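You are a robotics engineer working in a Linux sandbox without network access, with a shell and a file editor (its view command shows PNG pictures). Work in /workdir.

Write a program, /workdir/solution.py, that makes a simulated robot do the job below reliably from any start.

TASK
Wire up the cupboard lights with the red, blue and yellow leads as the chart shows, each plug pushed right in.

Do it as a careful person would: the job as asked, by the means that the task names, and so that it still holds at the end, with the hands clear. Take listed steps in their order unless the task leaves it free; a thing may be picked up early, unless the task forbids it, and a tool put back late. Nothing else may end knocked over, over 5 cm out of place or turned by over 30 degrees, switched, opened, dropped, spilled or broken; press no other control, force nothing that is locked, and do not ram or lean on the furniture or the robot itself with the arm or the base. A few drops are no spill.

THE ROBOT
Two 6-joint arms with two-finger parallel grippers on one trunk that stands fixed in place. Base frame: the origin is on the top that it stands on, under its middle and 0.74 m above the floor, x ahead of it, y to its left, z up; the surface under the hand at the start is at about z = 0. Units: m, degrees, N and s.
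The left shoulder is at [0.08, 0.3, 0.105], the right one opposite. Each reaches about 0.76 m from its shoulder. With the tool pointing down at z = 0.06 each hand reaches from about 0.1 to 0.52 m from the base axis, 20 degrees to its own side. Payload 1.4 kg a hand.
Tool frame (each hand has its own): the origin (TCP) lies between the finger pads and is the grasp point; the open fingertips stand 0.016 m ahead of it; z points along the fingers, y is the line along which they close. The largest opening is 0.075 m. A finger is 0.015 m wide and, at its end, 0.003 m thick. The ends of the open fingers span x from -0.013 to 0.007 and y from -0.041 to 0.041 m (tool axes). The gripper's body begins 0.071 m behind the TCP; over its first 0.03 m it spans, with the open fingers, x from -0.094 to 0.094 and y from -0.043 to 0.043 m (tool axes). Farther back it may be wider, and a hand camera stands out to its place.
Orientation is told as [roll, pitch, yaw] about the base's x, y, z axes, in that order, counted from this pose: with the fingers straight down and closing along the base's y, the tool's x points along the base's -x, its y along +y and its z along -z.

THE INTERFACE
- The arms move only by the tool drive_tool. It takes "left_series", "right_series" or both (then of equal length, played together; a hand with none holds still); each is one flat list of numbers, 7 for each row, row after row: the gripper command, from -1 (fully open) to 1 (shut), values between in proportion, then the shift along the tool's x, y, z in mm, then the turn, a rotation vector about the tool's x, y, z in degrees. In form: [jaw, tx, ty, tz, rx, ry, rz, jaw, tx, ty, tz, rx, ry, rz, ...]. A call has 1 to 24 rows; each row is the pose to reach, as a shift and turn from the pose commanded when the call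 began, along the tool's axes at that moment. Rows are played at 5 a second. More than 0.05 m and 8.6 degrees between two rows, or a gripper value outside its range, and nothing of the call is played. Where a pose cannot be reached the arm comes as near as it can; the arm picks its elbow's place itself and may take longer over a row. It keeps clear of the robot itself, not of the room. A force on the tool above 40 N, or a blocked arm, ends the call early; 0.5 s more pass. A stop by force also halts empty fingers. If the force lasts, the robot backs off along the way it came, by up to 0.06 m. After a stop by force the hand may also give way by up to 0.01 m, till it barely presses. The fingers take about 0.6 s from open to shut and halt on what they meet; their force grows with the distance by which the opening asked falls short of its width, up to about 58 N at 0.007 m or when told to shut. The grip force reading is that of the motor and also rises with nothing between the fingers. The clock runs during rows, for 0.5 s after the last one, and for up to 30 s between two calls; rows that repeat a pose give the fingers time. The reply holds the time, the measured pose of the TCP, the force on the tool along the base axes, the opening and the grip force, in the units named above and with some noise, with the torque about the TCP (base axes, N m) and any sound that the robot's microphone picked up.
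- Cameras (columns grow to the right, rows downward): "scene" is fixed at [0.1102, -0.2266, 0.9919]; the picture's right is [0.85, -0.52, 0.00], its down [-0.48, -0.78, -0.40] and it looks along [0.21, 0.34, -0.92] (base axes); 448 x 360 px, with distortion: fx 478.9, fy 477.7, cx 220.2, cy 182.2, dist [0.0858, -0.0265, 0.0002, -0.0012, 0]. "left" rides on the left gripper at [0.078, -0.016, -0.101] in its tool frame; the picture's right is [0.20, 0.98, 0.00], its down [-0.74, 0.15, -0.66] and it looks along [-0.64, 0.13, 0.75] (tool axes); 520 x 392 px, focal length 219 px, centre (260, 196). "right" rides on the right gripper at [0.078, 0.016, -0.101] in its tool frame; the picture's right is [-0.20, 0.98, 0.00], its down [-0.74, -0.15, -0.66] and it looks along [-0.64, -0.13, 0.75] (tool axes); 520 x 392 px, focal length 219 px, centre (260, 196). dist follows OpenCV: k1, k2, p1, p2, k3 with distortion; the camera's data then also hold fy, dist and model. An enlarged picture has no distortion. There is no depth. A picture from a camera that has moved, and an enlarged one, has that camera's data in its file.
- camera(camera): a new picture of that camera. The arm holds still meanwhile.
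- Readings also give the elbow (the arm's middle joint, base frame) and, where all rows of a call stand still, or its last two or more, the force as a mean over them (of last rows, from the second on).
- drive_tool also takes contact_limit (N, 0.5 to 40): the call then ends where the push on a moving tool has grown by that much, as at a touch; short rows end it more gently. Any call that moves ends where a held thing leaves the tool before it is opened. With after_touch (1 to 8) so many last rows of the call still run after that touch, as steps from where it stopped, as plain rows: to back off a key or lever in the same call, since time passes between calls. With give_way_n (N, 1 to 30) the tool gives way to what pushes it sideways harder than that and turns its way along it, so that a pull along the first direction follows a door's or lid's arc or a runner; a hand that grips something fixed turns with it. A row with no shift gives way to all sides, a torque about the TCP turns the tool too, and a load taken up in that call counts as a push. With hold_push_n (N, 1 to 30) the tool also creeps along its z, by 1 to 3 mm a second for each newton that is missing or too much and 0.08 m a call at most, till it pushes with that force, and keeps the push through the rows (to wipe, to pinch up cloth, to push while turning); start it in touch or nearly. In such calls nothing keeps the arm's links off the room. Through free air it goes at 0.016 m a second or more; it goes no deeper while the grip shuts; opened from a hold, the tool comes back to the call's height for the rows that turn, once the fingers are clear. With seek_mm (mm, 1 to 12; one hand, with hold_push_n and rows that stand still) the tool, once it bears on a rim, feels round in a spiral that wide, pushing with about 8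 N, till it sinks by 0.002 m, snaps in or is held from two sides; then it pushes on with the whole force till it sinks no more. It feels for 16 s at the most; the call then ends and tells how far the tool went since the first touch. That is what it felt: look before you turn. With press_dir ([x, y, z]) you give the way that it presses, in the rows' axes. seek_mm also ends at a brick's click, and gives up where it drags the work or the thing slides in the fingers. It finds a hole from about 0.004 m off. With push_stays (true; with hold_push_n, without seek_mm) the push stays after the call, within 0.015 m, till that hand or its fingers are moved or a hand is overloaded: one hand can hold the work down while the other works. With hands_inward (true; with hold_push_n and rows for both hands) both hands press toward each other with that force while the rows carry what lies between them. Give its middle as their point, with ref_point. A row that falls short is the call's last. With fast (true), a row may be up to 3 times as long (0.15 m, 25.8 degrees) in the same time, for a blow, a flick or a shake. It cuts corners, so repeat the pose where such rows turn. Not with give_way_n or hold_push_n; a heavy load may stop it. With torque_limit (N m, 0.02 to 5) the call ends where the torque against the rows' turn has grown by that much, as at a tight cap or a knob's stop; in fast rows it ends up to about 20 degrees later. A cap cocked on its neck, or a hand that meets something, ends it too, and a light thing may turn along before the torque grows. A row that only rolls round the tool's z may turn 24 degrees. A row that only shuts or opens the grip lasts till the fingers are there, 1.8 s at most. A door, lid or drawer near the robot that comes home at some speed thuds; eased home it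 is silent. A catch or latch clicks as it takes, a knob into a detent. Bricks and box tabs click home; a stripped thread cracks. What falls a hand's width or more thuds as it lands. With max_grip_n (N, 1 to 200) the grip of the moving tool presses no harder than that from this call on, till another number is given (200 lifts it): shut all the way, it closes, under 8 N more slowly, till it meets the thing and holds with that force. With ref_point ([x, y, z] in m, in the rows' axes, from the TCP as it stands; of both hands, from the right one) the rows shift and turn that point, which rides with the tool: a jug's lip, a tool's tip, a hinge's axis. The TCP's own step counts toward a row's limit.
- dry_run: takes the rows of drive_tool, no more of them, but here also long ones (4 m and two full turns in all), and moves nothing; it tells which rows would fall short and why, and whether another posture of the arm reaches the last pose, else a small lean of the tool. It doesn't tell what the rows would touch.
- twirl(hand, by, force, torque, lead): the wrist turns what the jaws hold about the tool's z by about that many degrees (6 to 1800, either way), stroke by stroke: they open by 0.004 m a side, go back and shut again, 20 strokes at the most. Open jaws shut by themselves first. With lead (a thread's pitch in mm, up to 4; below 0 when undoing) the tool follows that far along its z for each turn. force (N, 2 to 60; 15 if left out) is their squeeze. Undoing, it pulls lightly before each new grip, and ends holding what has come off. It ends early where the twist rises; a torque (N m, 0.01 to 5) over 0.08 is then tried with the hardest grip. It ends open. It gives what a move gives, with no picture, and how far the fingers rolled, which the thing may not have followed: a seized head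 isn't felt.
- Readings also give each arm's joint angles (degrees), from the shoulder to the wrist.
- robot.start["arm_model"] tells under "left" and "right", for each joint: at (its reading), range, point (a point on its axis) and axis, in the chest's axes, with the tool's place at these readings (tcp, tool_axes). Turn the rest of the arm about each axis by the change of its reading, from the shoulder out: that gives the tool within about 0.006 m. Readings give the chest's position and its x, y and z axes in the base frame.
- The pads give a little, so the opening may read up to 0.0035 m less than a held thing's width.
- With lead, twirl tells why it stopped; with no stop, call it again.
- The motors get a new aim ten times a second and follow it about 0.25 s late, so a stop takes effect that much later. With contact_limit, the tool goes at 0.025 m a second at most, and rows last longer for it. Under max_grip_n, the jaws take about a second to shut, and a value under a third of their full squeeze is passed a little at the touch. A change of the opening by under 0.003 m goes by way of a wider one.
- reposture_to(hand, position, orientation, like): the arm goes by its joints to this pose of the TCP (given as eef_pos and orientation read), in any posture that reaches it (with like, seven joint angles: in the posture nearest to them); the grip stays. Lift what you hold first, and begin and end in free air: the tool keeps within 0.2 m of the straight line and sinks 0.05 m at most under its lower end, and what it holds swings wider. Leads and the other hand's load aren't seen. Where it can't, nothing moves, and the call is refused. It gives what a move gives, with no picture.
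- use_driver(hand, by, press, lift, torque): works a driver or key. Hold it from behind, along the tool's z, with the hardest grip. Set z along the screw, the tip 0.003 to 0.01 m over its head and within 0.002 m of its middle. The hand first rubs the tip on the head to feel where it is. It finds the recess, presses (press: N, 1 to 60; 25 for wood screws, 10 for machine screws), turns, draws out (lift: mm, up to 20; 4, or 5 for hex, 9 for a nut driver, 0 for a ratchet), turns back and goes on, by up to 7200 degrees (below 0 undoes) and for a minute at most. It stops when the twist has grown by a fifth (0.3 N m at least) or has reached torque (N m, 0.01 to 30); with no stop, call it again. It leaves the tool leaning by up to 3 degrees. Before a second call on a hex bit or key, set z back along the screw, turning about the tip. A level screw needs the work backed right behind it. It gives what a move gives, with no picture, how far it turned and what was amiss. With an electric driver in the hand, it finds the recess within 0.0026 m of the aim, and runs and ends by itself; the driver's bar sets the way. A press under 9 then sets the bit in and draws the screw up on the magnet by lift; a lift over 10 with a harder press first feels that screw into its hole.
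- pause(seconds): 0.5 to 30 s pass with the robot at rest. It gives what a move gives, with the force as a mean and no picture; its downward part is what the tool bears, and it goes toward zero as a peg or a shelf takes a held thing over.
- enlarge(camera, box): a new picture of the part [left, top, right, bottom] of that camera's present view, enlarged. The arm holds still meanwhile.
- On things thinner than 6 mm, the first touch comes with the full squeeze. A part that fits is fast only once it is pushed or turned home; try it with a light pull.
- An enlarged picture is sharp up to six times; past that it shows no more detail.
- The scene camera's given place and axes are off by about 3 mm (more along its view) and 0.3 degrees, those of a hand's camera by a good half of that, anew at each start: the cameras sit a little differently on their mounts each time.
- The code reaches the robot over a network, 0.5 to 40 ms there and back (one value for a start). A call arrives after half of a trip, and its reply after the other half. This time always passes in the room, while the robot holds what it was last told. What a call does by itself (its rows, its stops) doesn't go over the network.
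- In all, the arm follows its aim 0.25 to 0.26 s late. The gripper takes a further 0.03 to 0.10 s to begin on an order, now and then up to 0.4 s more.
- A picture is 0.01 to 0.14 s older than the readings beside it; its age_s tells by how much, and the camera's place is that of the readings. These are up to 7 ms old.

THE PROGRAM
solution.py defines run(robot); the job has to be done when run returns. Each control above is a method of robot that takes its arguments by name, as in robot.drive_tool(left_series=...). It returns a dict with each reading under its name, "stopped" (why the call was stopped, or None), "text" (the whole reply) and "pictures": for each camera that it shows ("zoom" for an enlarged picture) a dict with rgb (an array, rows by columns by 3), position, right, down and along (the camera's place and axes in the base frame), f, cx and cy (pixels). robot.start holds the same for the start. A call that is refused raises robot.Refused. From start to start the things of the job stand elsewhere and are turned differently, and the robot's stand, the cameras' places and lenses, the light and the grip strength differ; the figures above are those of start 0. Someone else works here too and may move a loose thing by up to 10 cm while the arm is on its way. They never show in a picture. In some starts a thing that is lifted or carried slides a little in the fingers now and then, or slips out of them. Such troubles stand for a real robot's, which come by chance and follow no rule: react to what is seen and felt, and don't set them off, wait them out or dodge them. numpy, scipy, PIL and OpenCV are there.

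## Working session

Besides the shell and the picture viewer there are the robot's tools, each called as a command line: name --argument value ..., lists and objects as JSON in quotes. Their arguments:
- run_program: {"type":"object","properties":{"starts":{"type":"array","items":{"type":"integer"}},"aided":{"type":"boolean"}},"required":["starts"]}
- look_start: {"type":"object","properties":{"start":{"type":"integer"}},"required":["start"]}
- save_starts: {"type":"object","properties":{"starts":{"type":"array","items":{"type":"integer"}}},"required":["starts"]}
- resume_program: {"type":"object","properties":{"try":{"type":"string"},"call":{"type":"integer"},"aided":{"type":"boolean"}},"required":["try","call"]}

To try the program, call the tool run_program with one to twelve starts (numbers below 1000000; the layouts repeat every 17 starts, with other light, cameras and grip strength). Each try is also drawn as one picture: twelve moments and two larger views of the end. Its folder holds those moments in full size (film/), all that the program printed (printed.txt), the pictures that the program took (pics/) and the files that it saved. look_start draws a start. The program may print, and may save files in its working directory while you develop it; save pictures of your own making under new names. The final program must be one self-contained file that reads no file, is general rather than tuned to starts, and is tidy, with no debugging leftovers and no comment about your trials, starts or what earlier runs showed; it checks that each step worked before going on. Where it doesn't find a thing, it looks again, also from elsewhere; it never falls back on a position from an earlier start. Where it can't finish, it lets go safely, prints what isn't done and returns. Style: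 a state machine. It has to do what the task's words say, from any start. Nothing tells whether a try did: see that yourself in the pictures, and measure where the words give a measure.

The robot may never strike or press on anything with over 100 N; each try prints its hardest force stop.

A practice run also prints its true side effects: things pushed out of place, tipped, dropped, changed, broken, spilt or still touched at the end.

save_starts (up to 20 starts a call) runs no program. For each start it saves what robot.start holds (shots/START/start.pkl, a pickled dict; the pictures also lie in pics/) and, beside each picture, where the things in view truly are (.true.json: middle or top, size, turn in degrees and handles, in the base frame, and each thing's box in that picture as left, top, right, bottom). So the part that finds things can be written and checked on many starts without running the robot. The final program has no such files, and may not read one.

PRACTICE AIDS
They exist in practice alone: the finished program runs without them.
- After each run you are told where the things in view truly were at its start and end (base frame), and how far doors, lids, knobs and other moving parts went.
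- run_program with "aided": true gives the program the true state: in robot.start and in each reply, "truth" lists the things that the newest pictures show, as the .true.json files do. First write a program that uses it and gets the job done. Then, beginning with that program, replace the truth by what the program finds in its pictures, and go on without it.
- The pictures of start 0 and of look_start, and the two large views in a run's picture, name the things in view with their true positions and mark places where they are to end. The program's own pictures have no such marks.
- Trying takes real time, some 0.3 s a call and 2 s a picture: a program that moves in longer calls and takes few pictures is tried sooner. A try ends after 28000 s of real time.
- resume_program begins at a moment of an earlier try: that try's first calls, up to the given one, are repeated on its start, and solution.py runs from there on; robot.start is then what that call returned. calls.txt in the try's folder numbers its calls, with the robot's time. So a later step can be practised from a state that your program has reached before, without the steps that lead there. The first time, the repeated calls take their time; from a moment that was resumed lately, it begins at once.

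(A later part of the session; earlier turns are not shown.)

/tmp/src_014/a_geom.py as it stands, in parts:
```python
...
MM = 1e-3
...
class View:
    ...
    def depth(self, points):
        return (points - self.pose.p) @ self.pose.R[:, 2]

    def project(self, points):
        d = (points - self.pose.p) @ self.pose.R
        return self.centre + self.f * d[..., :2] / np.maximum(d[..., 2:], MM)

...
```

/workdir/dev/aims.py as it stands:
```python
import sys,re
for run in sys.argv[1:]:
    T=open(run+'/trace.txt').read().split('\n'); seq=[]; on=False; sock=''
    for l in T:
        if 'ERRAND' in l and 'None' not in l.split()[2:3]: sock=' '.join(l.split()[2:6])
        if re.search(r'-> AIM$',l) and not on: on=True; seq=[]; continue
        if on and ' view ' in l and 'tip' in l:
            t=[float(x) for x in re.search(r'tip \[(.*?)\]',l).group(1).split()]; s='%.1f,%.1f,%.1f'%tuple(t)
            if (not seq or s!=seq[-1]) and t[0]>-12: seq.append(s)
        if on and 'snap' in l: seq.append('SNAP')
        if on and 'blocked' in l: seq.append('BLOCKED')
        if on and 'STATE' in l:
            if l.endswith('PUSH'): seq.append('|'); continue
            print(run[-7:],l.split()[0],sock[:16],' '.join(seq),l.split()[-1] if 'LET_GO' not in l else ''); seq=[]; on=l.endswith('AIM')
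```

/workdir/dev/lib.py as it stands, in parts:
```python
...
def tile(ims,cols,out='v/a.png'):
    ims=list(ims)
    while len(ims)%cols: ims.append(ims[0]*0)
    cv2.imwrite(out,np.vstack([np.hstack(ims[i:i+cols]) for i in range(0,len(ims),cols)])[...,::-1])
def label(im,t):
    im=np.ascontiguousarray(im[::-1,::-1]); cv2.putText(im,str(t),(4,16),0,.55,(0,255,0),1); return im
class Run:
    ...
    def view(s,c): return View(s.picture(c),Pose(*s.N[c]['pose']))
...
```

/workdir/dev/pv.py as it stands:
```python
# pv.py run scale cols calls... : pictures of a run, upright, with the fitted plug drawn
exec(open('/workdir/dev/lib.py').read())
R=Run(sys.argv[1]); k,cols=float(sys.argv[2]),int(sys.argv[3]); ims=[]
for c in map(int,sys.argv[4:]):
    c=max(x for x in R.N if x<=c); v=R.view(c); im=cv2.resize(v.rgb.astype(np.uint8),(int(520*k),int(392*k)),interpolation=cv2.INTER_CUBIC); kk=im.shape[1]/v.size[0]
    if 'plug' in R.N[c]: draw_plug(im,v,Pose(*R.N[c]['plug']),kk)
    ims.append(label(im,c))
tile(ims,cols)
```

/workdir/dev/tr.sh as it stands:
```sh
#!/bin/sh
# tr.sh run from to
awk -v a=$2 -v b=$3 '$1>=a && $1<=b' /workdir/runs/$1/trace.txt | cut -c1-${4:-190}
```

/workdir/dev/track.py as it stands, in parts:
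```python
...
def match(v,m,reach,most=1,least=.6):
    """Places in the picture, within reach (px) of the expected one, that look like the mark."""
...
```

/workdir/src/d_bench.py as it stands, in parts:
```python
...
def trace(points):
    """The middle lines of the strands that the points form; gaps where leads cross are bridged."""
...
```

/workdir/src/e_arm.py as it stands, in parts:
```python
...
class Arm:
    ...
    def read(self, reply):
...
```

run_program --starts '[3,4,7,9]' --aided true

```text
start 3: the program ran to its end; ended at 461 s after 465 calls; force stops 0; side effects: none; picture: runs/015_start3/film.png
truly, at the start (base frame, m): red link lead middle [0.207, 0.022, 0.003]; red plug middle [0.246, 0.142, 0.007], turned -148.0 degrees; red plug middle [0.285, -0.079, 0.007], turned 147.0 degrees; blue link lead middle [0.269, 0.006, 0.003]; blue plug middle [0.313, 0.067, 0.007], turned -130.0 degrees; blue plug middle [0.335, -0.034, 0.007], turned 150.0 degrees; yellow link lead middle [0.194, 0.085, 0.002]; yellow plug middle [0.32, 0.318, 0.007], turned -149.0 degrees; yellow plug middle [0.253, -0.171, 0.007], turned 137.0 degrees; steel face plate middle [0.472, -0.297, 0.04], turned -92.0 degrees; orange cross screwdriver middle [0.341, 0.395, 0.093], turned 0.0 degrees; grid frame middle [0.297, -0.297, 0.04], turned -88.0 degrees; brown fuse carrier middle [0.457, -0.421, 0.016], turned -90.0 degrees; red fuse carrier middle [0.457, -0.465, 0.016], turned -90.0 degrees; brown fuse carrier middle [0.513, -0.465, 0.016], turned -90.0 degrees; white fuse module middle [0.302, -0.528, 0.018], turned -85.0 degrees
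truly, at the end (base frame, m): red link lead middle [0.292, 0.066, 0.025]; red plug middle [0.361, 0.151, 0.032], turned -144.0 degrees; red plug middle [0.362, -0.017, 0.032], turned 160.0 degrees; blue link lead middle [0.302, -0.108, 0.028]; blue plug middle [0.362, -0.081, 0.031], turned 127.0 degrees; blue plug middle [0.362, -0.135, 0.032], turned 136.0 degrees; yellow link lead middle [0.257, 0.064, 0.01]; yellow plug middle [0.362, 0.298, 0.031], turned -79.0 degrees; yellow plug middle [0.362, -0.171, 0.031], turned 138.0 degrees; orange cross screwdriver middle [0.341, 0.395, 0.093], turned 0.0 degrees; grid frame middle [0.297, -0.297, 0.04], turned -88.0 degrees; hinge screw middle [0.28, 0.395, 0.018], turned 0.0 degrees; steel face plate middle [0.472, -0.297, 0.04], turned -92.0 degrees; brown fuse carrier middle [0.457, -0.421, 0.016], turned -90.0 degrees; red fuse carrier middle [0.513, -0.421, 0.016], turned -90.0 degrees; red fuse carrier middle [0.457, -0.465, 0.016], turned -90.0 degrees
All six plugs are pushed right in.

start 4: the program ran to its end; ended at 504 s after 518 calls; force stops 0; side effects: none; picture: runs/015_start4/film.png
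truly, at the start (base frame, m): red link lead middle [0.26, 0.144, 0.003]; red plug middle [0.344, 0.238, 0.007], turned -173.0 degrees; red plug middle [0.291, 0.02, 0.007], turned 140.0 degrees; blue link lead middle [0.257, -0.044, 0.005]; blue plug middle [0.331, -0.039, 0.007], turned 157.0 degrees; blue plug middle [0.271, -0.119, 0.007], turned 88.0 degrees; yellow link lead middle [0.298, 0.111, 0.002]; yellow plug middle [0.436, 0.337, 0.007], turned -148.0 degrees; yellow plug middle [0.347, -0.148, 0.007], turned -122.0 degrees; steel face plate middle [0.472, -0.297, 0.04], turned -92.0 degrees; orange cross screwdriver middle [0.341, 0.395, 0.093], turned 0.0 degrees; grid frame middle [0.297, -0.297, 0.04], turned -88.0 degrees; brown fuse carrier middle [0.457, -0.421, 0.016], turned -90.0 degrees; red fuse carrier middle [0.457, -0.465, 0.016], turned -90.0 degrees; brown fuse carrier middle [0.513, -0.465, 0.016], turned -90.0 degrees; wiring chart middle [0.605, 0.13, 0.133], turned -89.0 degrees
truly, at the end (base frame, m): red link lead middle [0.295, 0.077, 0.026]; red plug middle [0.362, 0.151, 0.032], turned -135.0 degrees; red plug middle [0.361, -0.016, 0.031], turned 89.0 degrees; blue link lead middle [0.302, -0.107, 0.028]; blue plug middle [0.362, -0.081, 0.031], turned 118.0 degrees; blue plug middle [0.361, -0.135, 0.032], turned 154.0 degrees; yellow link lead middle [0.258, 0.069, 0.01]; yellow plug middle [0.362, 0.298, 0.032], turned -125.0 degrees; yellow plug middle [0.362, -0.171, 0.031], turned 102.0 degrees; orange cross screwdriver middle [0.341, 0.395, 0.093], turned 0.0 degrees; grid frame middle [0.297, -0.297, 0.04], turned -88.0 degrees; hinge screw middle [0.28, 0.395, 0.018], turned 0.0 degrees; steel face plate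 middle [0.472, -0.297, 0.04], turned -92.0 degrees; brown fuse carrier middle [0.457, -0.421, 0.016], turned -90.0 degrees; red fuse carrier middle [0.513, -0.421, 0.016], turned -90.0 degrees; red fuse carrier middle [0.457, -0.465, 0.016], turned -90.0 degrees
All six plugs are pushed right in.

start 7: the program ran to its end; ended at 453 s after 483 calls; force stops 0; side effects: none; picture: runs/015_start7/film.png
truly, at the start (base frame, m): red link lead middle [0.216, 0.002, 0.003]; red plug middle [0.236, 0.127, 0.007], turned -169.0 degrees; red plug middle [0.309, -0.086, 0.007], turned 168.0 degrees; blue link lead middle [0.234, -0.099, 0.004]; blue plug middle [0.273, -0.035, 0.007], turned -159.0 degrees; blue plug middle [0.303, -0.134, 0.007], turned 95.0 degrees; yellow link lead middle [0.191, 0.07, 0.002]; yellow plug middle [0.276, 0.322, 0.007], turned -134.0 degrees; yellow plug middle [0.298, -0.171, 0.007], turned 157.0 degrees; steel face plate middle [0.472, -0.297, 0.04], turned -92.0 degrees; orange cross screwdriver middle [0.341, 0.395, 0.093], turned 0.0 degrees; grid frame middle [0.297, -0.297, 0.04], turned -88.0 degrees; brown fuse carrier middle [0.457, -0.421, 0.016], turned -90.0 degrees; red fuse carrier middle [0.457, -0.465, 0.016], turned -90.0 degrees; brown fuse carrier middle [0.513, -0.465, 0.016], turned -90.0 degrees; white fuse module middle [0.302, -0.528, 0.018], turned -85.0 degrees
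truly, at the end (base frame, m): red link lead middle [0.292, 0.066, 0.023]; red plug middle [0.361, 0.151, 0.032], turned -142.0 degrees; red plug middle [0.362, -0.017, 0.031], turned 28.0 degrees; blue link lead middle [0.302, -0.107, 0.028]; blue plug middle [0.362, -0.081, 0.031], turned 142.0 degrees; blue plug middle [0.361, -0.135, 0.032], turned 161.0 degrees; yellow link lead middle [0.255, 0.062, 0.01]; yellow plug middle [0.362, 0.298, 0.031], turned -114.0 degrees; yellow plug middle [0.362, -0.171, 0.031], turned 141.0 degrees; orange cross screwdriver middle [0.341, 0.395, 0.093], turned 0.0 degrees; grid frame middle [0.297, -0.297, 0.04], turned -88.0 degrees; hinge screw middle [0.28, 0.395, 0.018], turned 0.0 degrees; steel face plate middle [0.472, -0.297, 0.04], turned -92.0 degrees; brown fuse carrier middle [0.457, -0.421, 0.016], turned -90.0 degrees; red fuse carrier middle [0.513, -0.421, 0.016], turned -90.0 degrees; red fuse carrier middle [0.457, -0.465, 0.016], turned -90.0 degrees
All six plugs are pushed right in.

start 9: the program ran to its end; ended at 2125 s after 2226 calls; force stops 0; side effects: none; picture: runs/015_start9/film.png
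truly, at the start (base frame, m): red link lead middle [0.239, -0.017, 0.004]; red plug middle [0.233, 0.108, 0.007], turned -42.0 degrees; red plug middle [0.35, -0.084, 0.007], turned -176.0 degrees; blue link lead middle [0.253, -0.083, 0.005]; blue plug middle [0.3, -0.024, 0.007], turned -165.0 degrees; blue plug middle [0.317, -0.126, 0.007], turned 93.0 degrees; yellow link lead middle [0.288, -0.003, 0.002]; yellow plug middle [0.348, 0.255, 0.007], turned -129.0 degrees; yellow plug middle [0.413, -0.234, 0.007], turned 150.0 degrees; steel face plate middle [0.472, -0.297, 0.04], turned -92.0 degrees; orange cross screwdriver middle [0.341, 0.395, 0.093], turned 0.0 degrees; grid frame middle [0.297, -0.297, 0.04], turned -88.0 degrees; brown fuse carrier middle [0.457, -0.421, 0.016], turned -90.0 degrees; red fuse carrier middle [0.513, -0.421, 0.016], turned -90.0 degrees; red fuse carrier middle [0.457, -0.465, 0.016], turned -90.0 degrees; brown fuse carrier middle [0.513, -0.465, 0.016], turned -90.0 degrees
truly, at the end (base frame, m): red link lead middle [0.29, 0.066, 0.025]; red plug middle [0.36, 0.151, 0.032], turned -169.0 degrees; red plug middle [0.361, -0.017, 0.032], turned 178.0 degrees; blue link lead middle [0.301, -0.107, 0.027]; blue plug middle [0.361, -0.081, 0.031], turned 160.0 degrees; blue plug middle [0.361, -0.135, 0.032], turned 176.0 degrees; yellow link lead middle [0.258, 0.059, 0.01]; yellow plug middle [0.362, 0.298, 0.031], turned -71.0 degrees; yellow plug middle [0.36, -0.171, 0.031], turned -30.0 degrees; orange cross screwdriver middle [0.341, 0.395, 0.093], turned 0.0 degrees; grid frame middle [0.297, -0.297, 0.04], turned -88.0 degrees; hinge screw middle [0.28, 0.395, 0.018], turned 0.0 degrees; steel face plate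 middle [0.472, -0.297, 0.04], turned -92.0 degrees; brown fuse carrier middle [0.457, -0.421, 0.016], turned -90.0 degrees; red fuse carrier middle [0.513, -0.421, 0.016], turned -90.0 degrees; red fuse carrier middle [0.457, -0.465, 0.016], turned -90.0 degrees
All six plugs are pushed right in.
```

```bash
cd /workdir && cat dev/ov.sh; dev/ov.sh runs/015_start9 | cut -c1-170 | head -120
```

```text
#!/bin/sh
# overview of runs
for r in "$@"; do echo "== $r"; grep -E "ERRAND|RECOVER|HINDER|REFUSED|SHORT|stopped|-> AIM|SOCKET" $r/trace.txt | grep -v -E "CARRY -> AIM|STATE RECOVER -> SURVEY" | sed -e 's/  */ /g' -e 's/\.[0-9]* / /g' -e 's/ *6\.[0-9]*\]/]/g' -e 's/pinch None tail 0 //' -e 's/spot None//' -e 's/pitch -15 //' -e 's/F \[.*gap/gap/' -e 's/; the commanded.*//' | cut -c1-170; done
== runs/015_start9
17 ERRAND yellow light B LINK right plug [ -12 -310] h-38 open 18 pitch 0 pinch [ -76 -241 0 ] h-81 tail 94 spot [-144 -234] h0
44 ERRAND yellow light B LINK right plug [-104 -256] h16 open 18 pitch 0 pinch [-204 -264 0 ] h-23 tail 101 spot [-144 -234] h0
70 ERRAND blue light B IN right plug [ -75 -188] h-12 open 32 spot [ -48 -246] h0
97 ERRAND blue switch OUT right plug [ -77 -122] h31 open 18 pitch 0 pinch [-114 -145 0 ] h43 tail 45 spot [ -48 -192] h0
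126 ERRAND red driver OUT left plug [-133 54] h52 open 32 pitch 8 spot [-48 84] h0
148 ERRAND red switch IN right plug [ -25 -131] h-31 open 32 
188 STATE PUSH -> AIM
203 STATE AIM -> AIM
232 STATE PUSH -> AIM
247 STATE AIM -> AIM
276 STATE PUSH -> AIM
305 STATE PUSH -> AIM
305 STATE AIM -> RECOVER
311 STATE RECOVER -> LAY_PLUG
322 ERRAND red switch IN right plug [-46 -86] h2 open 32 
362 STATE PUSH -> AIM
391 STATE PUSH -> AIM
420 STATE PUSH -> AIM
449 STATE PUSH -> AIM
478 STATE PUSH -> AIM
504 drive r [-17 -78 30.4] [ -0 -14 0.2] gap 12 stopped in row 6 (right hand): the arm was blocked (hand on something outside)
507 STATE PUSH -> AIM
507 STATE AIM -> RECOVER
511 STATE RECOVER -> LAY_PLUG
522 ERRAND red switch IN right plug [-52 -86] h-1 open 32 
548 STATE AIM -> AIM
577 STATE PUSH -> AIM
606 STATE PUSH -> AIM
635 STATE PUSH -> AIM
664 STATE PUSH -> AIM
693 STATE PUSH -> AIM
693 STATE AIM -> RECOVER
697 STATE RECOVER -> LAY_PLUG
708 ERRAND red switch IN right plug [-52 -83] h2 open 32 
748 STATE PUSH -> AIM
777 STATE PUSH -> AIM
806 STATE PUSH -> AIM
835 STATE PUSH -> AIM
864 STATE PUSH -> AIM
893 STATE PUSH -> AIM
893 STATE AIM -> RECOVER
897 STATE RECOVER -> LAY_PLUG
908 ERRAND red switch IN right plug [-53 -83] h-1 open 32 
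948 STATE PUSH -> AIM
963 STATE AIM -> AIM
992 STATE PUSH -> AIM
1021 STATE PUSH -> AIM
1050 STATE PUSH -> AIM
1079 STATE PUSH -> AIM
1079 STATE AIM -> RECOVER
1083 STATE RECOVER -> LAY_PLUG
1094 ERRAND red switch IN right plug [-54 -83] h3 open 32 
1140 ERRAND red driver OUT left plug [-52 101] h15 open 32 
1198 ERRAND blue light B IN right plug [ -40 -252] h25 open 18 pitch 0 pinch [-139 -228 0 ] h-83 tail 102 spot [ -52 -219] h46
1223 ERRAND blue light B IN right plug [ -35 -254] h17 open 18 pitch 0 pinch [-151 -228 0 ] h-61 tail 119 spot [ -89 -211] h23
1231 drive r [-153 -228 2.3] [ 0 0 -61.7] gap 3 stopped in row 2 (right hand): the held thing left the tool
1249 ERRAND blue switch OUT right plug [-176 -118] h53 open 18 pitch 0 pinch [-206 -159 0 ] h57 tail 51 spot [ -48 -144] h0
1258 drive r [-207 -158 2.3] [ 0 -0 57 ] gap 3 stopped in row 2 (right hand): the held thing left the tool
1259 drive r [-207 -158 2.3] [ 0 -0 5] gap 3 stopped in row 3 (right hand): the held thing left the tool
1270 ERRAND blue switch OUT right plug [ -51 -143] h-2 open 32 
1318 ERRAND blue light B IN right plug [ -59 -260] h-37 open 24 
1365 ERRAND yellow light B LINK right plug [-159 -249] h13 open 28 
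1413 ERRAND yellow light A IN left plug [-13 193] h24 open 32 
1432 STATE AIM -> RECOVER
1435 STATE RECOVER -> LAY_PLUG
1445 ERRAND yellow light A IN left plug [-52 241] h2 open 32 
1464 STATE AIM -> RECOVER
1467 STATE RECOVER -> LAY_PLUG
1477 ERRAND yellow light A IN left plug [-53 236] h1 open 32 
1496 STATE AIM -> RECOVER
1499 STATE RECOVER -> LAY_PLUG
1509 ERRAND yellow light A IN left plug [-52 238] h2 open 32 
1528 STATE AIM -> RECOVER
1531 STATE RECOVER -> LAY_PLUG
1541 ERRAND yellow light A IN left plug [-49 239] h3 open 32 
1560 STATE AIM -> RECOVER
1563 STATE RECOVER -> LAY_PLUG
1573 ERRAND yellow light A IN left plug [-54 240] h1 open 32 
1592 STATE AIM -> RECOVER
1595 STATE RECOVER -> LAY_PLUG
1605 ERRAND yellow light A IN left plug [-53 236] h0 open 32 
1624 STATE AIM -> RECOVER
1627 STATE RECOVER -> LAY_PLUG
1637 ERRAND yellow light A IN left plug [-49 240] h1 open 32 
1656 STATE AIM -> RECOVER
1659 STATE RECOVER -> LAY_PLUG
1669 ERRAND yellow light A IN left plug [-52 238] h2 open 32 
1688 STATE AIM -> RECOVER
1691 STATE RECOVER -> LAY_PLUG
1701 ERRAND yellow light A IN left plug [-49 235] h2 open 32 
1720 STATE AIM -> RECOVER
1723 STATE RECOVER -> LAY_PLUG
1733 ERRAND yellow light A IN left plug [-53 237] h2 open 32 
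1752 STATE AIM -> RECOVER
1755 STATE RECOVER -> LAY_PLUG
1765 ERRAND yellow light A IN left plug [-53 242] h3 open 32 
1784 STATE AIM -> RECOVER
1787 STATE RECOVER -> LAY_PLUG
1797 ERRAND yellow light A IN left plug [-50 238] h2 open 32 
1816 STATE AIM -> RECOVER
1819 STATE RECOVER -> LAY_PLUG
1829 ERRAND yellow light A IN left plug [-54 236] h1 open 32 
1848 STATE AIM -> RECOVER
1851 STATE RECOVER -> LAY_PLUG
1861 ERRAND yellow light A IN left plug [-51 239] h3 open 32 
1880 STATE AIM -> RECOVER
1883 STATE RECOVER -> LAY_PLUG
1893 ERRAND yellow light A IN left plug [-52 237] h1 open 32 
1912 STATE AIM -> RECOVER
1915 STATE RECOVER -> LAY_PLUG
1925 ERRAND yellow light A IN left plug [-51 239] h3 open 32 
1944 STATE AIM -> RECOVER
1947 STATE RECOVER -> LAY_PLUG
1957 ERRAND yellow light A IN left plug [-52 241] h2 open 32 
1976 STATE AIM -> RECOVER
1979 STATE RECOVER -> LAY_PLUG
1989 ERRAND yellow light A IN left plug [-53 237] h1 open 32 
2008 STATE AIM -> RECOVER
2011 STATE RECOVER -> LAY_PLUG
```

```bash
cd /workdir && dev/tr.sh 015_start9 336 364 190 | grep -v "view 0"; dev/tr.sh 015_start9 1452 1464 170; python3 dev/pv.py 015_start9 1 3 361 1457 1464
```

```text
336     view 8 r [-36.1 -80.3  32.1] [  0.1 -14.1  -0.1] tip [-14.5  -0.3   1.6] [0.3 0.2 0. ]
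337     locate [-23.7 -81.3  32.8] h0 share 0.89 step [-0.1  0.   0.2] [ 0.3 -0.6  0. ]
338     drive r [-29.9 -78.8  30.9] [ -0.1 -14.4  -0.3] F [-5.  -5.  -1.1] lag [-0.3  1.1 -0.9  0.4  0.5 -0.4] gap 12.1   
339     view 9 r [-30.1 -79.   30.8] [ -0.1 -14.3  -0.3] tip [-8.6  0.9  0.6] [ 0.4 -0.6 -0.2]
340     drive r [-25.3 -79.8  29.8] [ -0.  -14.5  -0.8] F [-5.5 -4.9 -1.7] lag [-0.3  1.1 -1.   0.4  0.5 -0.4] gap 12.1   
341     view 9 r [-25.5 -80.   29.6] [ -0.  -14.4  -0.8] tip [-4.  -0.3 -0.5] [ 0.4 -0.7 -0.7]
342     locate [-13.1 -81.1  30.5] h-1 share 0.88 step [-0.1  0.   0.1] [ 0.  -0.2  0.1]
343     drive r [-21.3 -79.5  30.7] [  0.1 -14.6  -1.2] F [-4.1 -4.9 -0.2] lag [-0.2  0.9 -0.6  0.1  0.5 -0.4] gap 12.1   
344     view 10 r [-21.6 -79.4  30.6] [  0.  -14.6  -1.2] tip [-0.2  0.3  0.6] [ 0.5 -1.  -1. ]
345     drive r [-21.2 -79.5  30.6] [  0.  -14.6  -1.2] F [-5.6 -4.4 -0.9] lag [-0.4  1.2 -0.9  0.1  0.5 -0.4] gap 12.1   
346     view 10 r [-21.3 -79.4  30.6] [  0.  -14.6  -1.2] tip [-0.   0.2  0.7] [ 0.5 -1.  -1. ]
346 STATE AIM -> PUSH
347     drive r [-19.1 -79.7  31.1] [ -0.6 -14.3  -0.5] F [-8.6 -3.9 -0.5] lag [-0.8  1.1 -1.1 -1.1  1.2 -0.8] gap 12.1   
348     view 11 r [-19.9 -79.7  30.8] [ -0.6 -14.   -0.5] tip [1.4 0.2 0.7] [-0.1 -0.5 -0.4]
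349     drive r [-17.6 -79.8  30.8] [ -0.7 -14.   -0.3] F [-8.7 -3.3 -0.6] lag [-1.5  0.9 -1.5 -3.6  3.2 -0.8] gap 12.1   
350     view 10 r [-18.6 -79.8  30.9] [ -0.8 -13.9  -0.2] tip [2.7 0.2 0.7] [-0.3 -0.3 -0.1]
351     drive r [-16.1 -80.2  31.3] [ -0.7 -13.9  -0.3] F [-10.9  -1.5   0.2] lag [-2.1  0.7 -1.8 -6.2  5.1 -0.9] gap 12.1   
352     view 11 r [-17.2 -79.8  30.9] [ -0.8 -13.8  -0.1] tip [4.2 0.2 0.7] [-0.3 -0.2 -0.1]
353     drive r [-14.7 -80.1  31.2] [ -0.6 -13.8   0. ] F [-13.1  -1.   -1. ] lag [-2.7  0.7 -2.4 -8.4  7.2 -0.6] gap 12.1   
354     view 11 r [-16.3 -79.9  31. ] [ -0.6 -13.5   0.2] tip [5.1 0.2 0.7] [-0.1  0.   0.3]
355     drive r [-13.7 -80.2  31.2] [ -0.6 -13.7  -0.1] F [-19.2  -2.6  -2.5] lag [ -3.2   0.4  -2.6 -11.    9.2  -0.5] gap 12.1   
356     view 11 r [-14.9 -79.8  31. ] [ -0.5 -13.5   0.1] tip [6.5 0.2 0.7] [-0.   0.1  0.2]
357     drive r [-12.9 -80.6  31.4] [ -0.5 -13.8  -0.1] F [-23.4  -1.8  -2.9] lag [ -4.2   0.5  -3.8 -14.8  12.7  -0.4] gap 12.1   
358     view 11 r [-14.9 -79.9  31. ] [ -0.5 -13.5   0.2] tip [6.5 0.2 0.7] [-0.1  0.1  0.3]
359     drive r [-13.  -80.5  31.2] [ -0.7 -13.9  -0.1] F [-28.1  -1.8  -3.3] lag [ -5.2   0.2  -4.4 -18.9  16.   -0.3] gap 12.1   
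360     view 11 r [-14.9 -79.9  31.1] [ -0.6 -13.5   0.2] tip [6.5 0.3 0.7] [-0.1  0.1  0.3]
361     drive r [-19.4 -78.6  30.8] [ -0.5 -12.8   0.8] F [-1.7  0.5  0.1] lag [-0.4  0.1 -0.2 -0.4  0.9  0.3] gap 12.1   
362     drive r [-19.2 -75.9  30.3] [  0.2 -18.6  -1.6] F [ 9.2  3.6 -0.7] lag [ 1.3 -1.6  1.1  3.  -2.1  0.7] gap 12.1   
362 STATE PUSH -> AIM
363     view 8 r [-14.9 -79.2  29.1] [ -0.1 -19.1  -2.2] tip [6.2 0.1 0.8] [ 0.3 -5.5 -2. ]
364     drive r [-16.3 -79.7  29.2] [ -0.9 -18.1  -0.8] F [ 0.1 -6.5 -5. ] lag [ 1.4  0.6 -1.   4.5 -4.8 -0.5] gap 12.1   
1452     drive l [-75.4 240.8   3.1] [ -0.2 -13.9   1.4] F [ 0.4 -0.7  1.9] lag [ 0.3  2.9 -1.6 -2.5 -1.7 -1.1] gap 32.4   
1453     view 0 l [-75.4 240.8   3.1] [ -0.2 -13.9   1.4] 
1453     follow [-52.6 240.5   6.3] h2
1454     drive l [-71.9 242.6  16.7] [  0.6 -14.9   1.5] F [ 1.   0.  -2.4] lag [ 0.4  1.4 -2.6 -1.4 -0.8 -0.1] gap 32.4   
1455     view 3 l [-71.3 242.7  16.2] [  0.4 -15.    1.6] 
1455     follow [-51.5 240.4   6.4] h1
1456     drive l [-74.  241.3   3.1] [  0.1 -14.3   1.9] F [-0.9  0.3  2.7] lag [ 0.6  3.1 -1.8 -2.1 -1.8 -0.3] gap 32.4   
1457     view 0 l [-74.  241.3   3.1] [  0.1 -14.3   1.9] 
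1457     follow [-53.3 239.4   6.4] h2
1458     drive l [-74.2 241.2   2.8] [  0.1 -14.2   2. ] F [-1.  -0.2  3. ] lag [ 0.7  3.  -1.8 -2.1 -1.7 -0.2] gap 12.1   
1459     view 0 l [-74.2 241.2   2.8] [  0.1 -14.2   2. ] tip [-44.4   5.6 -25. ] [ 1.3 -0.   1.6]
1459     locate [-53.2 243.5   6.2] h2 share 0.89 step [0.2 4.2 0.1] [ 0.5 -0.2  0.4]
1459 STATE TAKE_PLUG -> CARRY
1460     drive l [-58.8 233.7  25.8] [ -1.1 -13.3   0.3] F [-3.8  0.8 -1. ] lag [ 0.5  2.6 -3.3 -1.9 -2.3 -1.6] gap 12.1   
1460 STATE CARRY -> AIM
1461     view 4 l [-58.8 235.4  26.2] [ -0.9 -13.3   0.4] tip [-28.7   3.2  -1.8] [0.8 0.6 0.2]
1462     drive l [-50.3 233.4  24.1] [ -1.3 -13.3   0.4] F [-4.8  1.5 -1.2] lag [ 0.6  2.6 -3.4 -1.7 -2.1 -0.3] gap 12.1   
1463     view 4 l [-50.6 233.7  24.4] [ -1.3 -13.3   0.3] tip [-20.5   1.4  -3.7] [0.4 0.7 0. ]
1464     view 0 l [-50.6 233.7  24.4] [ -1.3 -13.3   0.3] tip [-20.5   1.4  -3.7] [0.4 0.7 0. ]
1464     locate [-29.4 235.4  27.4] h0 share 0.95 step [ 0.1  0.  -0.1] [-0.1 -0.3  0. ]
1464 STATE AIM -> RECOVER
```

View /workdir/v/a.png

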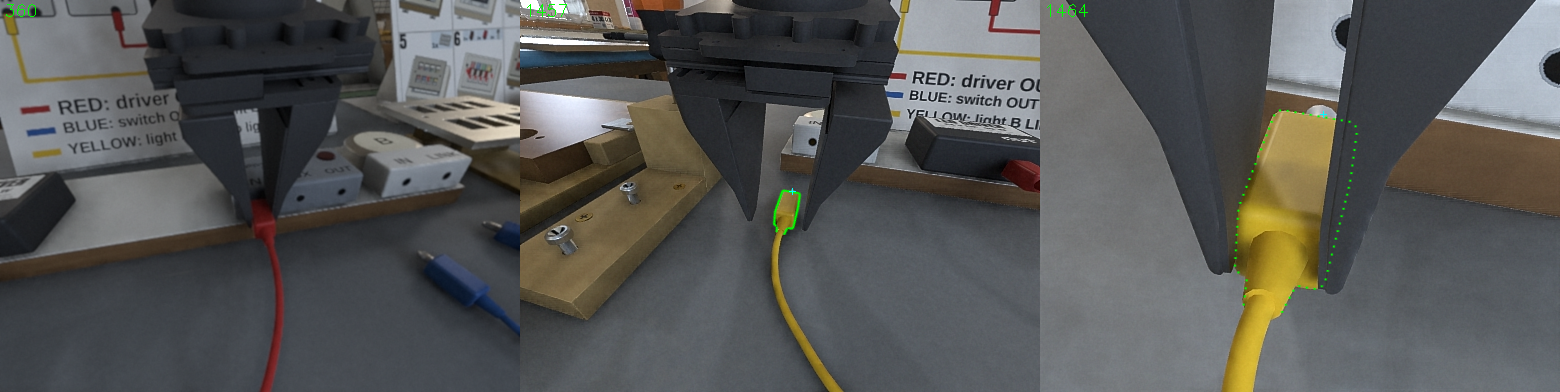

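```bash
cd /workdir && python3 - <<'EOF'
exec(open('/workdir/dev/lib.py').read())
R=Run('015_start9')
for c in sorted(R.N):
    if 160<c<215 or 340<c<366 or 1105<c<1128:
        t=[x for x in R.log[c][2].get('truth',[]) if x['name']=='red plug' and x['centre'][1]<.05]
        if t and R.log[c][0]=='camera': print(c,t[0]['centre'],t[0].get('tilt'),R.log[c-1][2].get('heard'),R.log[c-1][2].get('right_grasp_force'),end=' | ')
EOF
echo; python3 dev/aims.py runs/015_start9 | cut -c1-230 | awk 'NR<6||NR>29' | head -16; python3 dev/aims.py runs/015_start[347] | cut -c1-230
```

```text
162 [0.338, -0.017, 0.031] 89 None 55.3 | 165 [0.344, -0.017, 0.031] 89 None 55.2 | 167 [0.348, -0.014, 0.031] 89 None 55.2 | 170 [0.352, -0.016, 0.031] 89 None 55.0 | 172 [0.353, -0.016, 0.031] 89 None 55.2 | 174 [0.354, -0.017, 0.032] 88 None 54.9 | 176 [0.355, -0.017, 0.032] 88 None 54.4 | 178 [0.356, -0.017, 0.032] 88 None 55.5 | 180 [0.357, -0.017, 0.032] 88 None 54.6 | 182 [0.359, -0.017, 0.032] 88 None 54.7 | 184 [0.359, -0.017, 0.032] 88 None 54.8 | 186 [0.359, -0.017, 0.032] 87 None 54.8 | 189 [0.359, -0.016, 0.03] 92 None 55.0 | 191 [0.359, -0.016, 0.03] 92 None 54.7 | 194 [0.359, -0.016, 0.03] 93 None 55.0 | 196 [0.358, -0.017, 0.029] 95 None 55.7 | 199 [0.301, -0.021, 0.026] 85 None 54.7 | 201 [0.352, -0.021, 0.031] 87 None 55.4 | 204 [0.326, -0.017, 0.03] 86 None 55.4 | 206 [0.336, -0.016, 0.031] 87 None 54.3 | 209 [0.344, -0.017, 0.031] 87 None 54.5 | 211 [0.35, -0.016, 0.032] 88 None 54.7 | 214 [0.351, -0.017, 0.031] 88 None 54.5 | 341 [0.348, -0.017, 0.031] 88 None 55.1 | 344 [0.352, -0.016, 0.032] 89 None 54.5 | 346 [0.352, -0.016, 0.032] 89 None 54.6 | 348 [0.354, -0.017, 0.032] 88 None 55.5 | 350 [0.355, -0.017, 0.032] 88 None 55.3 | 352 [0.357, -0.017, 0.032] 88 None 55.5 | 354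 [0.358, -0.017, 0.032] 88 None 54.5 | 356 [0.359, -0.017, 0.032] 88 None 55.3 | 358 [0.359, -0.017, 0.032] 88 None 54.7 | 360 [0.359, -0.017, 0.032] 88 None 54.8 | 363 [0.359, -0.016, 0.03] 93 None 54.7 | 365 [0.359, -0.016, 0.03] 92 None 55.2 | 1106 [0.329, -0.017, 0.033] 88 None 54.7 | 1108 [0.339, -0.017, 0.033] 88 None 55.2 | 1111 [0.342, -0.017, 0.031] 88 None 54.9 | 1113 [0.346, -0.017, 0.031] 88 None 55.4 | 1116 [0.352, -0.016, 0.031] 88 None 55.1 | 1118 [0.352, -0.017, 0.032] 88 None 54.9 | 1120 [0.354, -0.017, 0.032] 87 None 54.9 | 1122 [0.355, -0.017, 0.032] 87 None 54.8 | 1124 [0.356, -0.017, 0.032] 87 None 55.3 | 1126 [0.357, -0.017, 0.032] 87 None 55.4 | 
_start9 188 red switch IN ri -8.6,-0.1,-0.3 -4.6,2.3,0.2 -0.1,0.2,0.6 0.4,0.2,0.7 | 1.6,0.2,0.7 3.0,0.1,0.7 4.1,0.2,0.7 4.9,0.3,0.7 6.8,0.2,0.7 AIM
_start9 203 red switch IN ri 6.7,0.1,0.8 6.6,0.2,0.8 6.5,0.3,0.9 5.8,0.3,1.0 -0.1,-4.0,-0.3 AIM
_start9 232 red switch IN ri -8.1,-0.3,-0.8 -2.9,1.2,0.6 -1.8,-0.2,0.3 0.1,0.4,0.9 | 1.1,0.4,0.9 2.4,0.4,0.8 3.6,0.4,0.9 4.3,0.4,0.9 6.6,0.4,0.9 AIM
_start9 247 red switch IN ri 6.4,0.3,1.0 6.0,0.5,1.1 -2.2,-2.5,2.2 -0.6,-1.7,-0.6 AIM
_start9 276 red switch IN ri -7.0,0.4,-1.8 -4.7,0.5,-1.0 -1.7,-0.1,0.7 0.1,0.5,1.0 | 1.1,0.4,1.0 2.1,0.4,1.0 3.4,0.5,1.0 4.3,0.5,1.0 6.5,0.4,1.0 6.5,0.5,1.0 6.6,0.5,1.0 AIM
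_start9 963 red switch IN ri 5.9,-0.3,0.7 5.7,-0.1,0.7 -2.0,-3.1,2.2 1.1,1.5,-0.5 AIM
_start9 992 red switch IN ri -6.6,0.9,-0.4 -4.3,0.5,0.4 -1.4,-0.7,-0.6 0.2,0.2,0.7 | 1.5,0.1,0.7 2.7,0.1,0.7 4.0,0.1,0.7 4.8,0.1,0.7 6.2,0.0,0.6 6.2,0.1,0.7 AIM
_start9 1021 red switch IN ri 6.0,-0.0,0.8 6.0,0.0,0.8 5.8,0.2,0.9 -3.3,-0.1,2.7 -0.8,-0.7,-0.3 | 0.6,0.5,0.7 2.4,0.5,0.7 3.7,0.5,0.7 4.6,0.5,0.7 5.4,0.5,0.7 6.1,0.5,0.7 6.2,0.5,0.7 AIM
_start9 1050 red switch IN ri 6.0,0.4,0.8 5.8,0.5,0.8 5.4,0.5,0.9 -5.0,0.7,2.5 -0.3,0.6,0.8 | 0.4,0.6,0.8 2.2,0.6,0.9 3.4,0.5,0.8 4.4,0.5,0.8 6.0,0.6,0.8 6.0,0.5,0.8 6.0,0.6,0.9 AIM
_start9 1079 red switch IN ri 5.8,0.4,0.9 5.8,0.4,0.8 5.5,0.5,1.0 -2.8,-1.2,2.5 -0.6,0.7,0.8 | 0.4,0.7,0.9 2.0,0.6,0.8 3.3,0.6,0.8 4.2,0.6,0.8 4.8,0.6,0.8 6.0,0.6,0.9 AIM
_start9 1079 red switch IN ri  RECOVER
_start9 1128 red switch IN ri -10.1,-0.3,0.0 -5.7,-0.1,-0.3 -0.6,0.6,0.5 0.0,0.3,0.7 | 1.2,0.2,0.7 2.7,0.2,0.7 3.8,0.3,0.8 4.7,0.2,0.7 SNAP 8.5,0.2,0.6 
_start9 1176 red driver OUT l -10.2,-0.5,-0.5 -3.2,-0.6,-0.2 0.4,-0.1,0.5 1.0,-0.4,0.5 | 2.4,-0.4,0.5 3.7,-0.1,0.3 4.6,-0.1,0.3 5.7,-0.2,0.3 5.9,-0.3,0.3 8.3,-0.2,0.2 
_start9 1306 blue switch OUT  -9.4,-0.1,-0.5 -2.1,2.7,0.7 -0.6,0.4,0.5 0.1,0.4,0.6 | 0.9,0.4,0.5 2.4,0.4,0.6 3.7,0.4,0.6 4.6,0.4,0.5 5.0,0.4,0.6 SNAP 8.4,0.3,0.5 
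_start9 1352 blue light B IN -8.2,0.6,0.1 -4.7,-0.6,0.0 -2.3,0.9,-0.9 0.1,0.4,0.7 | 1.0,0.4,0.7 2.3,0.4,0.7 3.6,0.4,0.7 4.2,0.3,0.7 SNAP 7.8,0.4,0.7 
_start9 1401 yellow light B L -8.0,0.7,-0.4 -4.4,1.0,0.2 -0.4,0.5,-0.2 0.6,0.3,0.3 | 1.5,0.3,0.4 2.5,0.2,0.6 3.4,0.1,0.7 4.6,0.2,0.6 5.2,0.2,0.6 SNAP 7.6,0.1,0.7 
_start3 128 red switch IN ri -7.5,2.4,1.7 -4.9,-0.4,1.8 -1.1,-0.4,-2.4 0.0,0.0,0.9 | -0.1,0.1,1.1 1.1,0.1,1.0 2.6,0.1,0.9 4.4,0.1,0.9 SNAP 9.1,-0.0,0.7 
_start3 178 red driver OUT l -8.0,0.8,0.8 -5.2,-0.7,-0.1 0.5,-0.2,0.5 | 2.1,0.1,0.2 3.1,0.1,0.3 4.9,0.2,0.1 5.6,0.0,0.3 SNAP 9.7,0.0,-0.0 
_start3 283 blue switch OUT  -8.4,-1.0,0.7 -5.0,0.4,0.2 -1.0,0.0,-0.1 -0.1,0.1,0.4 | 0.9,0.2,0.5 2.2,0.2,0.5 3.7,0.2,0.5 4.3,0.2,0.5 5.0,0.2,0.5 SNAP 9.0,0.2,0.4 
_start3 331 blue light B IN -10.5,-0.7,-1.0 -1.9,1.2,0.7 -1.1,-0.1,0.9 -0.9,-0.8,-0.6 | 0.6,-0.1,0.7 3.0,0.1,0.2 4.2,0.1,0.2 4.7,0.1,0.2 5.2,0.1,0.2 SNAP 9.4,0.0,0.2 
_start3 380 yellow light B L -8.9,-0.7,0.1 -1.7,0.8,1.3 -1.7,0.7,0.3 -0.0,0.5,-0.9 | -0.0,-0.0,0.8 1.3,-0.0,0.7 2.4,-0.0,0.7 3.9,-0.0,0.6 4.6,-0.0,0.7 SNAP 8.3,-0.1,0.7 
_start3 428 yellow light A I -7.7,-1.1,0.2 -5.8,-0.9,0.4 -2.5,-0.6,-0.5 -1.1,-0.6,-1.0 | -1.0,-0.4,-0.4 0.3,-0.1,1.2 0.7,-0.0,1.3 2.2,-0.0,1.2 3.4,-0.1,1.1 SNAP 7.7,-0.1,1.1 
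_start4 140 red switch IN ri -9.6,0.5,0.3 -4.0,1.1,-0.1 -1.0,-1.1,0.1 0.0,0.1,0.5 | 0.9,0.1,0.6 2.4,0.0,0.6 3.8,-0.0,0.6 4.9,-0.0,0.6 SNAP 9.3,-0.1,0.4 
_start4 245 red driver OUT l -6.0,-1.3,0.2 -3.6,-0.7,0.7 -3.2,0.4,-0.7 0.2,0.1,0.2 | 2.0,0.1,0.3 3.4,0.2,0.1 4.6,0.1,0.2 5.1,0.2,0.1 5.8,0.2,0.2 SNAP 9.9,0.2,0.1 
_start4 300 blue switch OUT  -8.6,0.1,0.3 -5.6,-0.4,-0.7 -2.3,0.1,-0.0 0.2,0.0,0.2 | 1.2,0.0,0.2 2.0,0.0,0.2 3.6,-0.0,0.2 4.9,-0.0,0.1 SNAP 9.3,-0.1,0.1 
_start4 354 blue light B IN -10.1,-0.1,-0.6 -2.6,1.3,0.4 -0.1,0.1,0.7 -0.1,-0.0,0.9 | 2.4,0.1,-0.1 3.4,0.1,0.0 4.6,-0.0,0.1 5.1,-0.1,0.1 SNAP 9.6,-0.1,-0.0 
_start4 433 yellow light B L -7.4,-1.1,0.6 -5.5,-0.6,-1.3 -0.6,-0.2,0.5 -0.5,-0.2,0.5 | 0.3,-0.2,0.6 1.9,-0.3,0.4 3.1,-0.3,0.5 4.3,-0.3,0.4 4.7,-0.3,0.4 SNAP 8.5,-0.4,0.6 
_start4 481 yellow light A I -8.9,0.5,-0.8 -3.9,-0.3,-0.4 0.1,-0.3,0.7 -0.2,0.2,0.4 | 1.1,0.2,0.6 2.4,0.2,0.6 3.6,0.2,0.6 4.4,0.2,0.4 5.5,0.2,0.4 SNAP 9.5,0.2,0.3 
_start7 100 red switch IN ri -9.5,-0.5,-1.5 -3.5,0.6,-0.1 -2.3,0.6,1.3 -1.4,0.6,1.3 AIM
_start7 115 red switch IN ri -8.6,-0.0,-0.3 -4.6,0.9,0.1 -1.9,-1.3,-0.3 -1.5,0.6,1.2 AIM
_start7 138 red switch IN ri -8.9,-1.4,-0.7 -3.8,0.7,0.3 -1.9,-1.1,0.1 -1.1,-0.0,-0.1 | -0.9,0.5,1.0 0.5,0.5,1.0 1.9,0.5,1.0 2.9,0.5,1.0 SNAP 7.1,0.4,1.1 
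_start7 186 red driver OUT l -9.4,-0.7,-0.6 -3.3,-1.7,0.9 -2.3,0.5,-0.0 0.9,-0.0,0.3 | 2.3,0.0,0.3 3.5,0.0,0.3 4.6,0.1,0.1 5.4,0.0,0.2 6.4,0.1,0.2 SNAP 10.0,0.2,-0.1 
_start7 281 blue switch OUT  -7.8,0.4,-0.9 -3.7,1.4,0.8 -1.9,-0.0,-0.1 0.1,0.2,0.6 | 1.1,0.1,0.6 2.3,0.2,0.6 3.7,0.2,0.6 4.3,0.1,0.6 SNAP 8.8,0.1,0.5 
_start7 327 blue light B IN -8.7,0.9,0.8 -4.3,-0.9,0.1 -0.4,0.2,-0.6 0.4,0.2,0.4 | 1.4,0.2,0.5 2.5,0.2,0.5 3.8,0.2,0.6 4.6,0.2,0.6 SNAP 8.9,0.1,0.5 
_start7 398 yellow light B L -9.1,0.9,0.2 -4.0,-0.2,-0.5 -2.3,0.2,-0.7 -0.5,0.1,1.0 | 0.5,0.0,1.0 1.7,0.0,1.0 3.0,-0.0,1.0 3.8,0.0,0.9 4.6,-0.0,1.0 SNAP 8.3,-0.1,1.0 
_start7 446 yellow light A I -7.4,0.7,-0.0 -3.5,0.7,0.9 -2.8,0.7,-0.3 -0.1,-0.0,0.8 | 0.8,0.0,0.9 1.9,-0.1,0.7 3.0,-0.1,0.7 4.1,-0.1,0.7 4.8,-0.1,0.6 SNAP 9.1,-0.2,0.5 
```

```bash
cd /workdir && cat > dev/held.py <<'EOF'
import sys,re,numpy as np
for d in sys.argv[1:]:
    out=[];last=None
    for l in open(d+'/trace.txt'):
        m=re.search(r'view \d+ (\w) \[(.*?)\] \[(.*?)\] tip \[(.*?)\]',l)
        if m: last=(m[1],np.array(m[2].split(),float),np.array(m[3].split(),float),np.array(m[4].split(),float))
        m=re.search(r'STATE PUSH -> (\w+)',l)
        if m:
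            h,f,a,t=last; s='%s%s %.1f/%.1f/%.0f tip%.1f'%(h,'+' if m[1]=='LET_GO' else 'X',f[0]-(t[0]-9),f[2]-31-t[2],a[1],t[0])
            if not(out and m[1]!='LET_GO' and out[-1][:6]==s[:6]): out.append(s)
    print(d[5:],' | '.join(out))
EOF
python3 dev/held.py runs/014_start[0-5] runs/015_*; python3 - <<'EOF'
exec(open('/workdir/dev/lib.py').read())
R=Run('015_start9'); ims=[]
for c in (337,360): 
    v=R.view(c); e=np.array([-.012,-.081,.034]); px=v.project(e); K=700/(70*v.f/v.depth(e)*MM)
    im=cv2.warpAffine(v.rgb.astype(np.uint8),np.array([[K,0,350-K*px[0]],[0,K,350-K*px[1]]]),(700,700),flags=cv2.INTER_CUBIC); ims.append(label(np.clip(im*1.6,0,255).astype(np.uint8),c))
tile(ims,2)
EOF
```

```text
014_start0 r+ -14.5/0.1/-13 tip8.9 | l+ -13.3/-0.9/-12 tip8.7 | r+ -13.7/-2.3/-12 tip9.6 | r+ -15.4/-1.3/-13 tip9.2 | r+ -14.9/-2.3/-13 tip8.7 | l+ -15.0/-2.1/-14 tip8.9
014_start1 r+ -14.9/-1.3/-17 tip10.4 | l+ -15.5/-2.5/-13 tip9.0 | r+ -16.5/-3.8/-13 tip9.1 | r+ -14.0/-3.0/-14 tip9.0 | r+ -13.1/-1.8/-12 tip9.3 | l+ -20.2/-3.3/-14 tip8.0
014_start2 r+ -15.8/0.2/-11 tip9.8 | l+ -15.0/-2.3/-14 tip8.9 | r+ -14.1/-2.7/-12 tip9.3 | r+ -13.6/-3.3/-15 tip8.7 | r+ -14.9/-3.3/-14 tip9.6 | l+ -15.0/-1.1/-13 tip8.8
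014_start3 l+ -19.4/-5.8/-12 tip8.9 | r+ -11.5/2.8/-13 tip8.7 | r+ -11.7/0.7/-22 tip8.2 | r+ -13.5/0.9/-15 tip9.0
014_start4 r+ -14.1/-0.5/-12 tip9.7 | l+ -14.8/-2.8/-14 tip9.5 | r+ -14.2/-1.9/-16 tip10.4
014_start5 r+ -13.5/-1.0/-12 tip9.8 | l+ -13.7/-2.3/-12 tip8.9 | r+ -13.4/-3.0/-14 tip9.0 | r+ -12.2/-0.6/-14 tip8.8 | r+ -13.7/-2.6/-14 tip9.0 | l+ -13.8/-2.7/-15 tip8.0
015_start3 r+ -14.3/-2.0/-12 tip9.1 | l+ -15.5/-1.6/-12 tip9.7 | r+ -13.3/-2.7/-14 tip9.0 | r+ -15.3/-1.3/-14 tip9.4 | r+ -13.8/-1.0/-14 tip8.3 | l+ -12.1/0.0/-15 tip7.7
015_start4 r+ -14.7/-1.7/-14 tip9.3 | l+ -16.7/-0.7/-13 tip9.9 | r+ -15.1/0.2/-14 tip9.3 | r+ -14.1/-1.2/-12 tip9.6 | r+ -16.7/-1.8/-13 tip8.5 | l+ -15.4/-3.2/-14 tip9.5
015_start7 r+ -12.9/-1.7/-15 tip7.1 | l+ -15.3/-0.9/-11 tip10.0 | r+ -12.7/-1.5/-14 tip8.8 | r+ -13.4/-1.1/-13 tip8.9 | r+ -13.7/-1.4/-14 tip8.3 | l+ -14.6/-2.2/-14 tip9.1
015_start9 rX -12.8/-0.2/-13 tip6.8 | rX -11.8/-1.3/-15 tip6.2 | rX -12.7/0.0/-13 tip6.9 | rX -11.9/-0.6/-16 tip7.1 | rX -12.5/-0.7/-13 tip6.1 | rX -11.9/-1.3/-14 tip6.0 | r+ -13.6/0.1/-14 tip8.5 | l+ -12.7/-0.2/-12 tip8.3 | r+ -14.1/-0.7/-14 tip8.4 | r+ -13.7/-0.8/-14 tip7.8 | r+ -13.8/-1.7/-14 tip7.6 | l+ -20.0/-2.8/-14 tip8.4
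```

View /workdir/v/a.png

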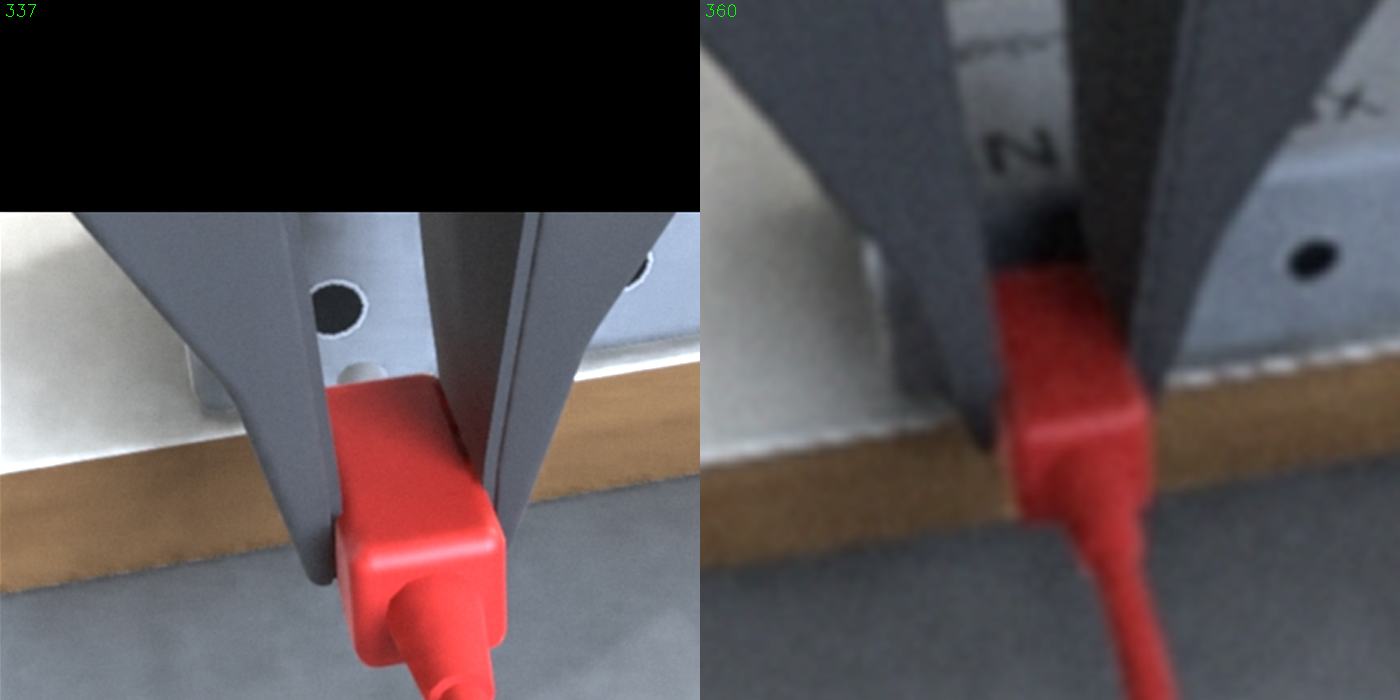

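```bash
cd /workdir && cat > dev/seat.py <<'EOF'
exec(open('/workdir/dev/lib.py').read())
import re
for d in sys.argv[1:]:
    R=Run(d[5:]); out=[]; pend=[]
    for l in open(d+'/trace.txt'):
        m=re.match(r'(\d+) +locate \[(.*?)\] h\S+ share (\S+)',l)
        if m: pend.append(m)
        m=re.search(r'STATE (\w+)',l)
        if m:
            if m[1] in('LET_GO','INSPECT'):
                for q in pend:
                    p=np.array(q[2].split(),float); t=[x['centre'] for x in R.log[int(q[1])][2].get('truth',[]) if 'plug' in x['name'] and abs(x['centre'][1]*1e3-64-p[1])<8 and x['centre'][2]>.025]
                    out.append('%s%.1f%s%s'%('I' if m[1]=='INSPECT' else '',p[0],'/%d'%(round(t[0][0]*1e3)-360) if t else '','?' if float(q[3])<.6 else ''))
            pend=[]
    print(d[5:],' '.join(out))
EOF
python3 dev/seat.py runs/014_start[0125] runs/015_*
```

```text
014_start0 -0.1/2 0.0/2 0.0/1 -0.0/2 -0.0/2 0.1/2 I0.0/2 I0.0/2 I-0.0/1 I-0.1/2 I0.0/2 I0.1/2
014_start1 0.2/1 0.1/2 -0.1/2 -0.1/2 -0.0/1 0.0/2 I0.0/1 I0.1/2 I-0.1/2 I-0.0/1 I0.2/2 I-0.1/2
014_start2 0.2/1 0.2/2 -0.0/2 -0.0/2 -0.0/2 -0.1/2 I0.0/2 I-0.0/2 I-0.0/2 I0.2/1 I-0.2/2 I-0.0/2
014_start5 0.1/1 -0.2/1 -0.1/2 -0.1/2 -0.1/2 -0.1/2 I-0.1/2 I0.0/2 I-0.0/2 I0.1/1 I-0.1/1 I0.0/2
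015_start3 0.1/2 0.2/1 -0.1/2 -0.0/2 -0.1/2 -0.2/2 I-0.1/2 I-0.1/2 I-0.1/2 I0.1/2 I-0.0/1 I-0.1/2
015_start4 0.1/2 0.1/2 -0.0/2 0.0/1 -0.0/2 0.1/2 I0.5/2 I-0.0/1 I-0.0/2 I-1.2/1 I0.2/2 I0.1/2
015_start7 -0.5/2 0.1/1 -0.1/2 -0.0/1 -0.1/2 -0.0/2 I-0.1/2 I-0.0/1 I-0.0/2 I-0.4/2 I0.2/1 I0.0/2
015_start9 -0.5/1 -1.4/0 -0.4/1 -0.9/1 -1.1/0 -0.2/2 I-1.4/0 I-1.1/1 I-0.5/1 I-0.5/1 I-1.3/0 I-0.3/2
```

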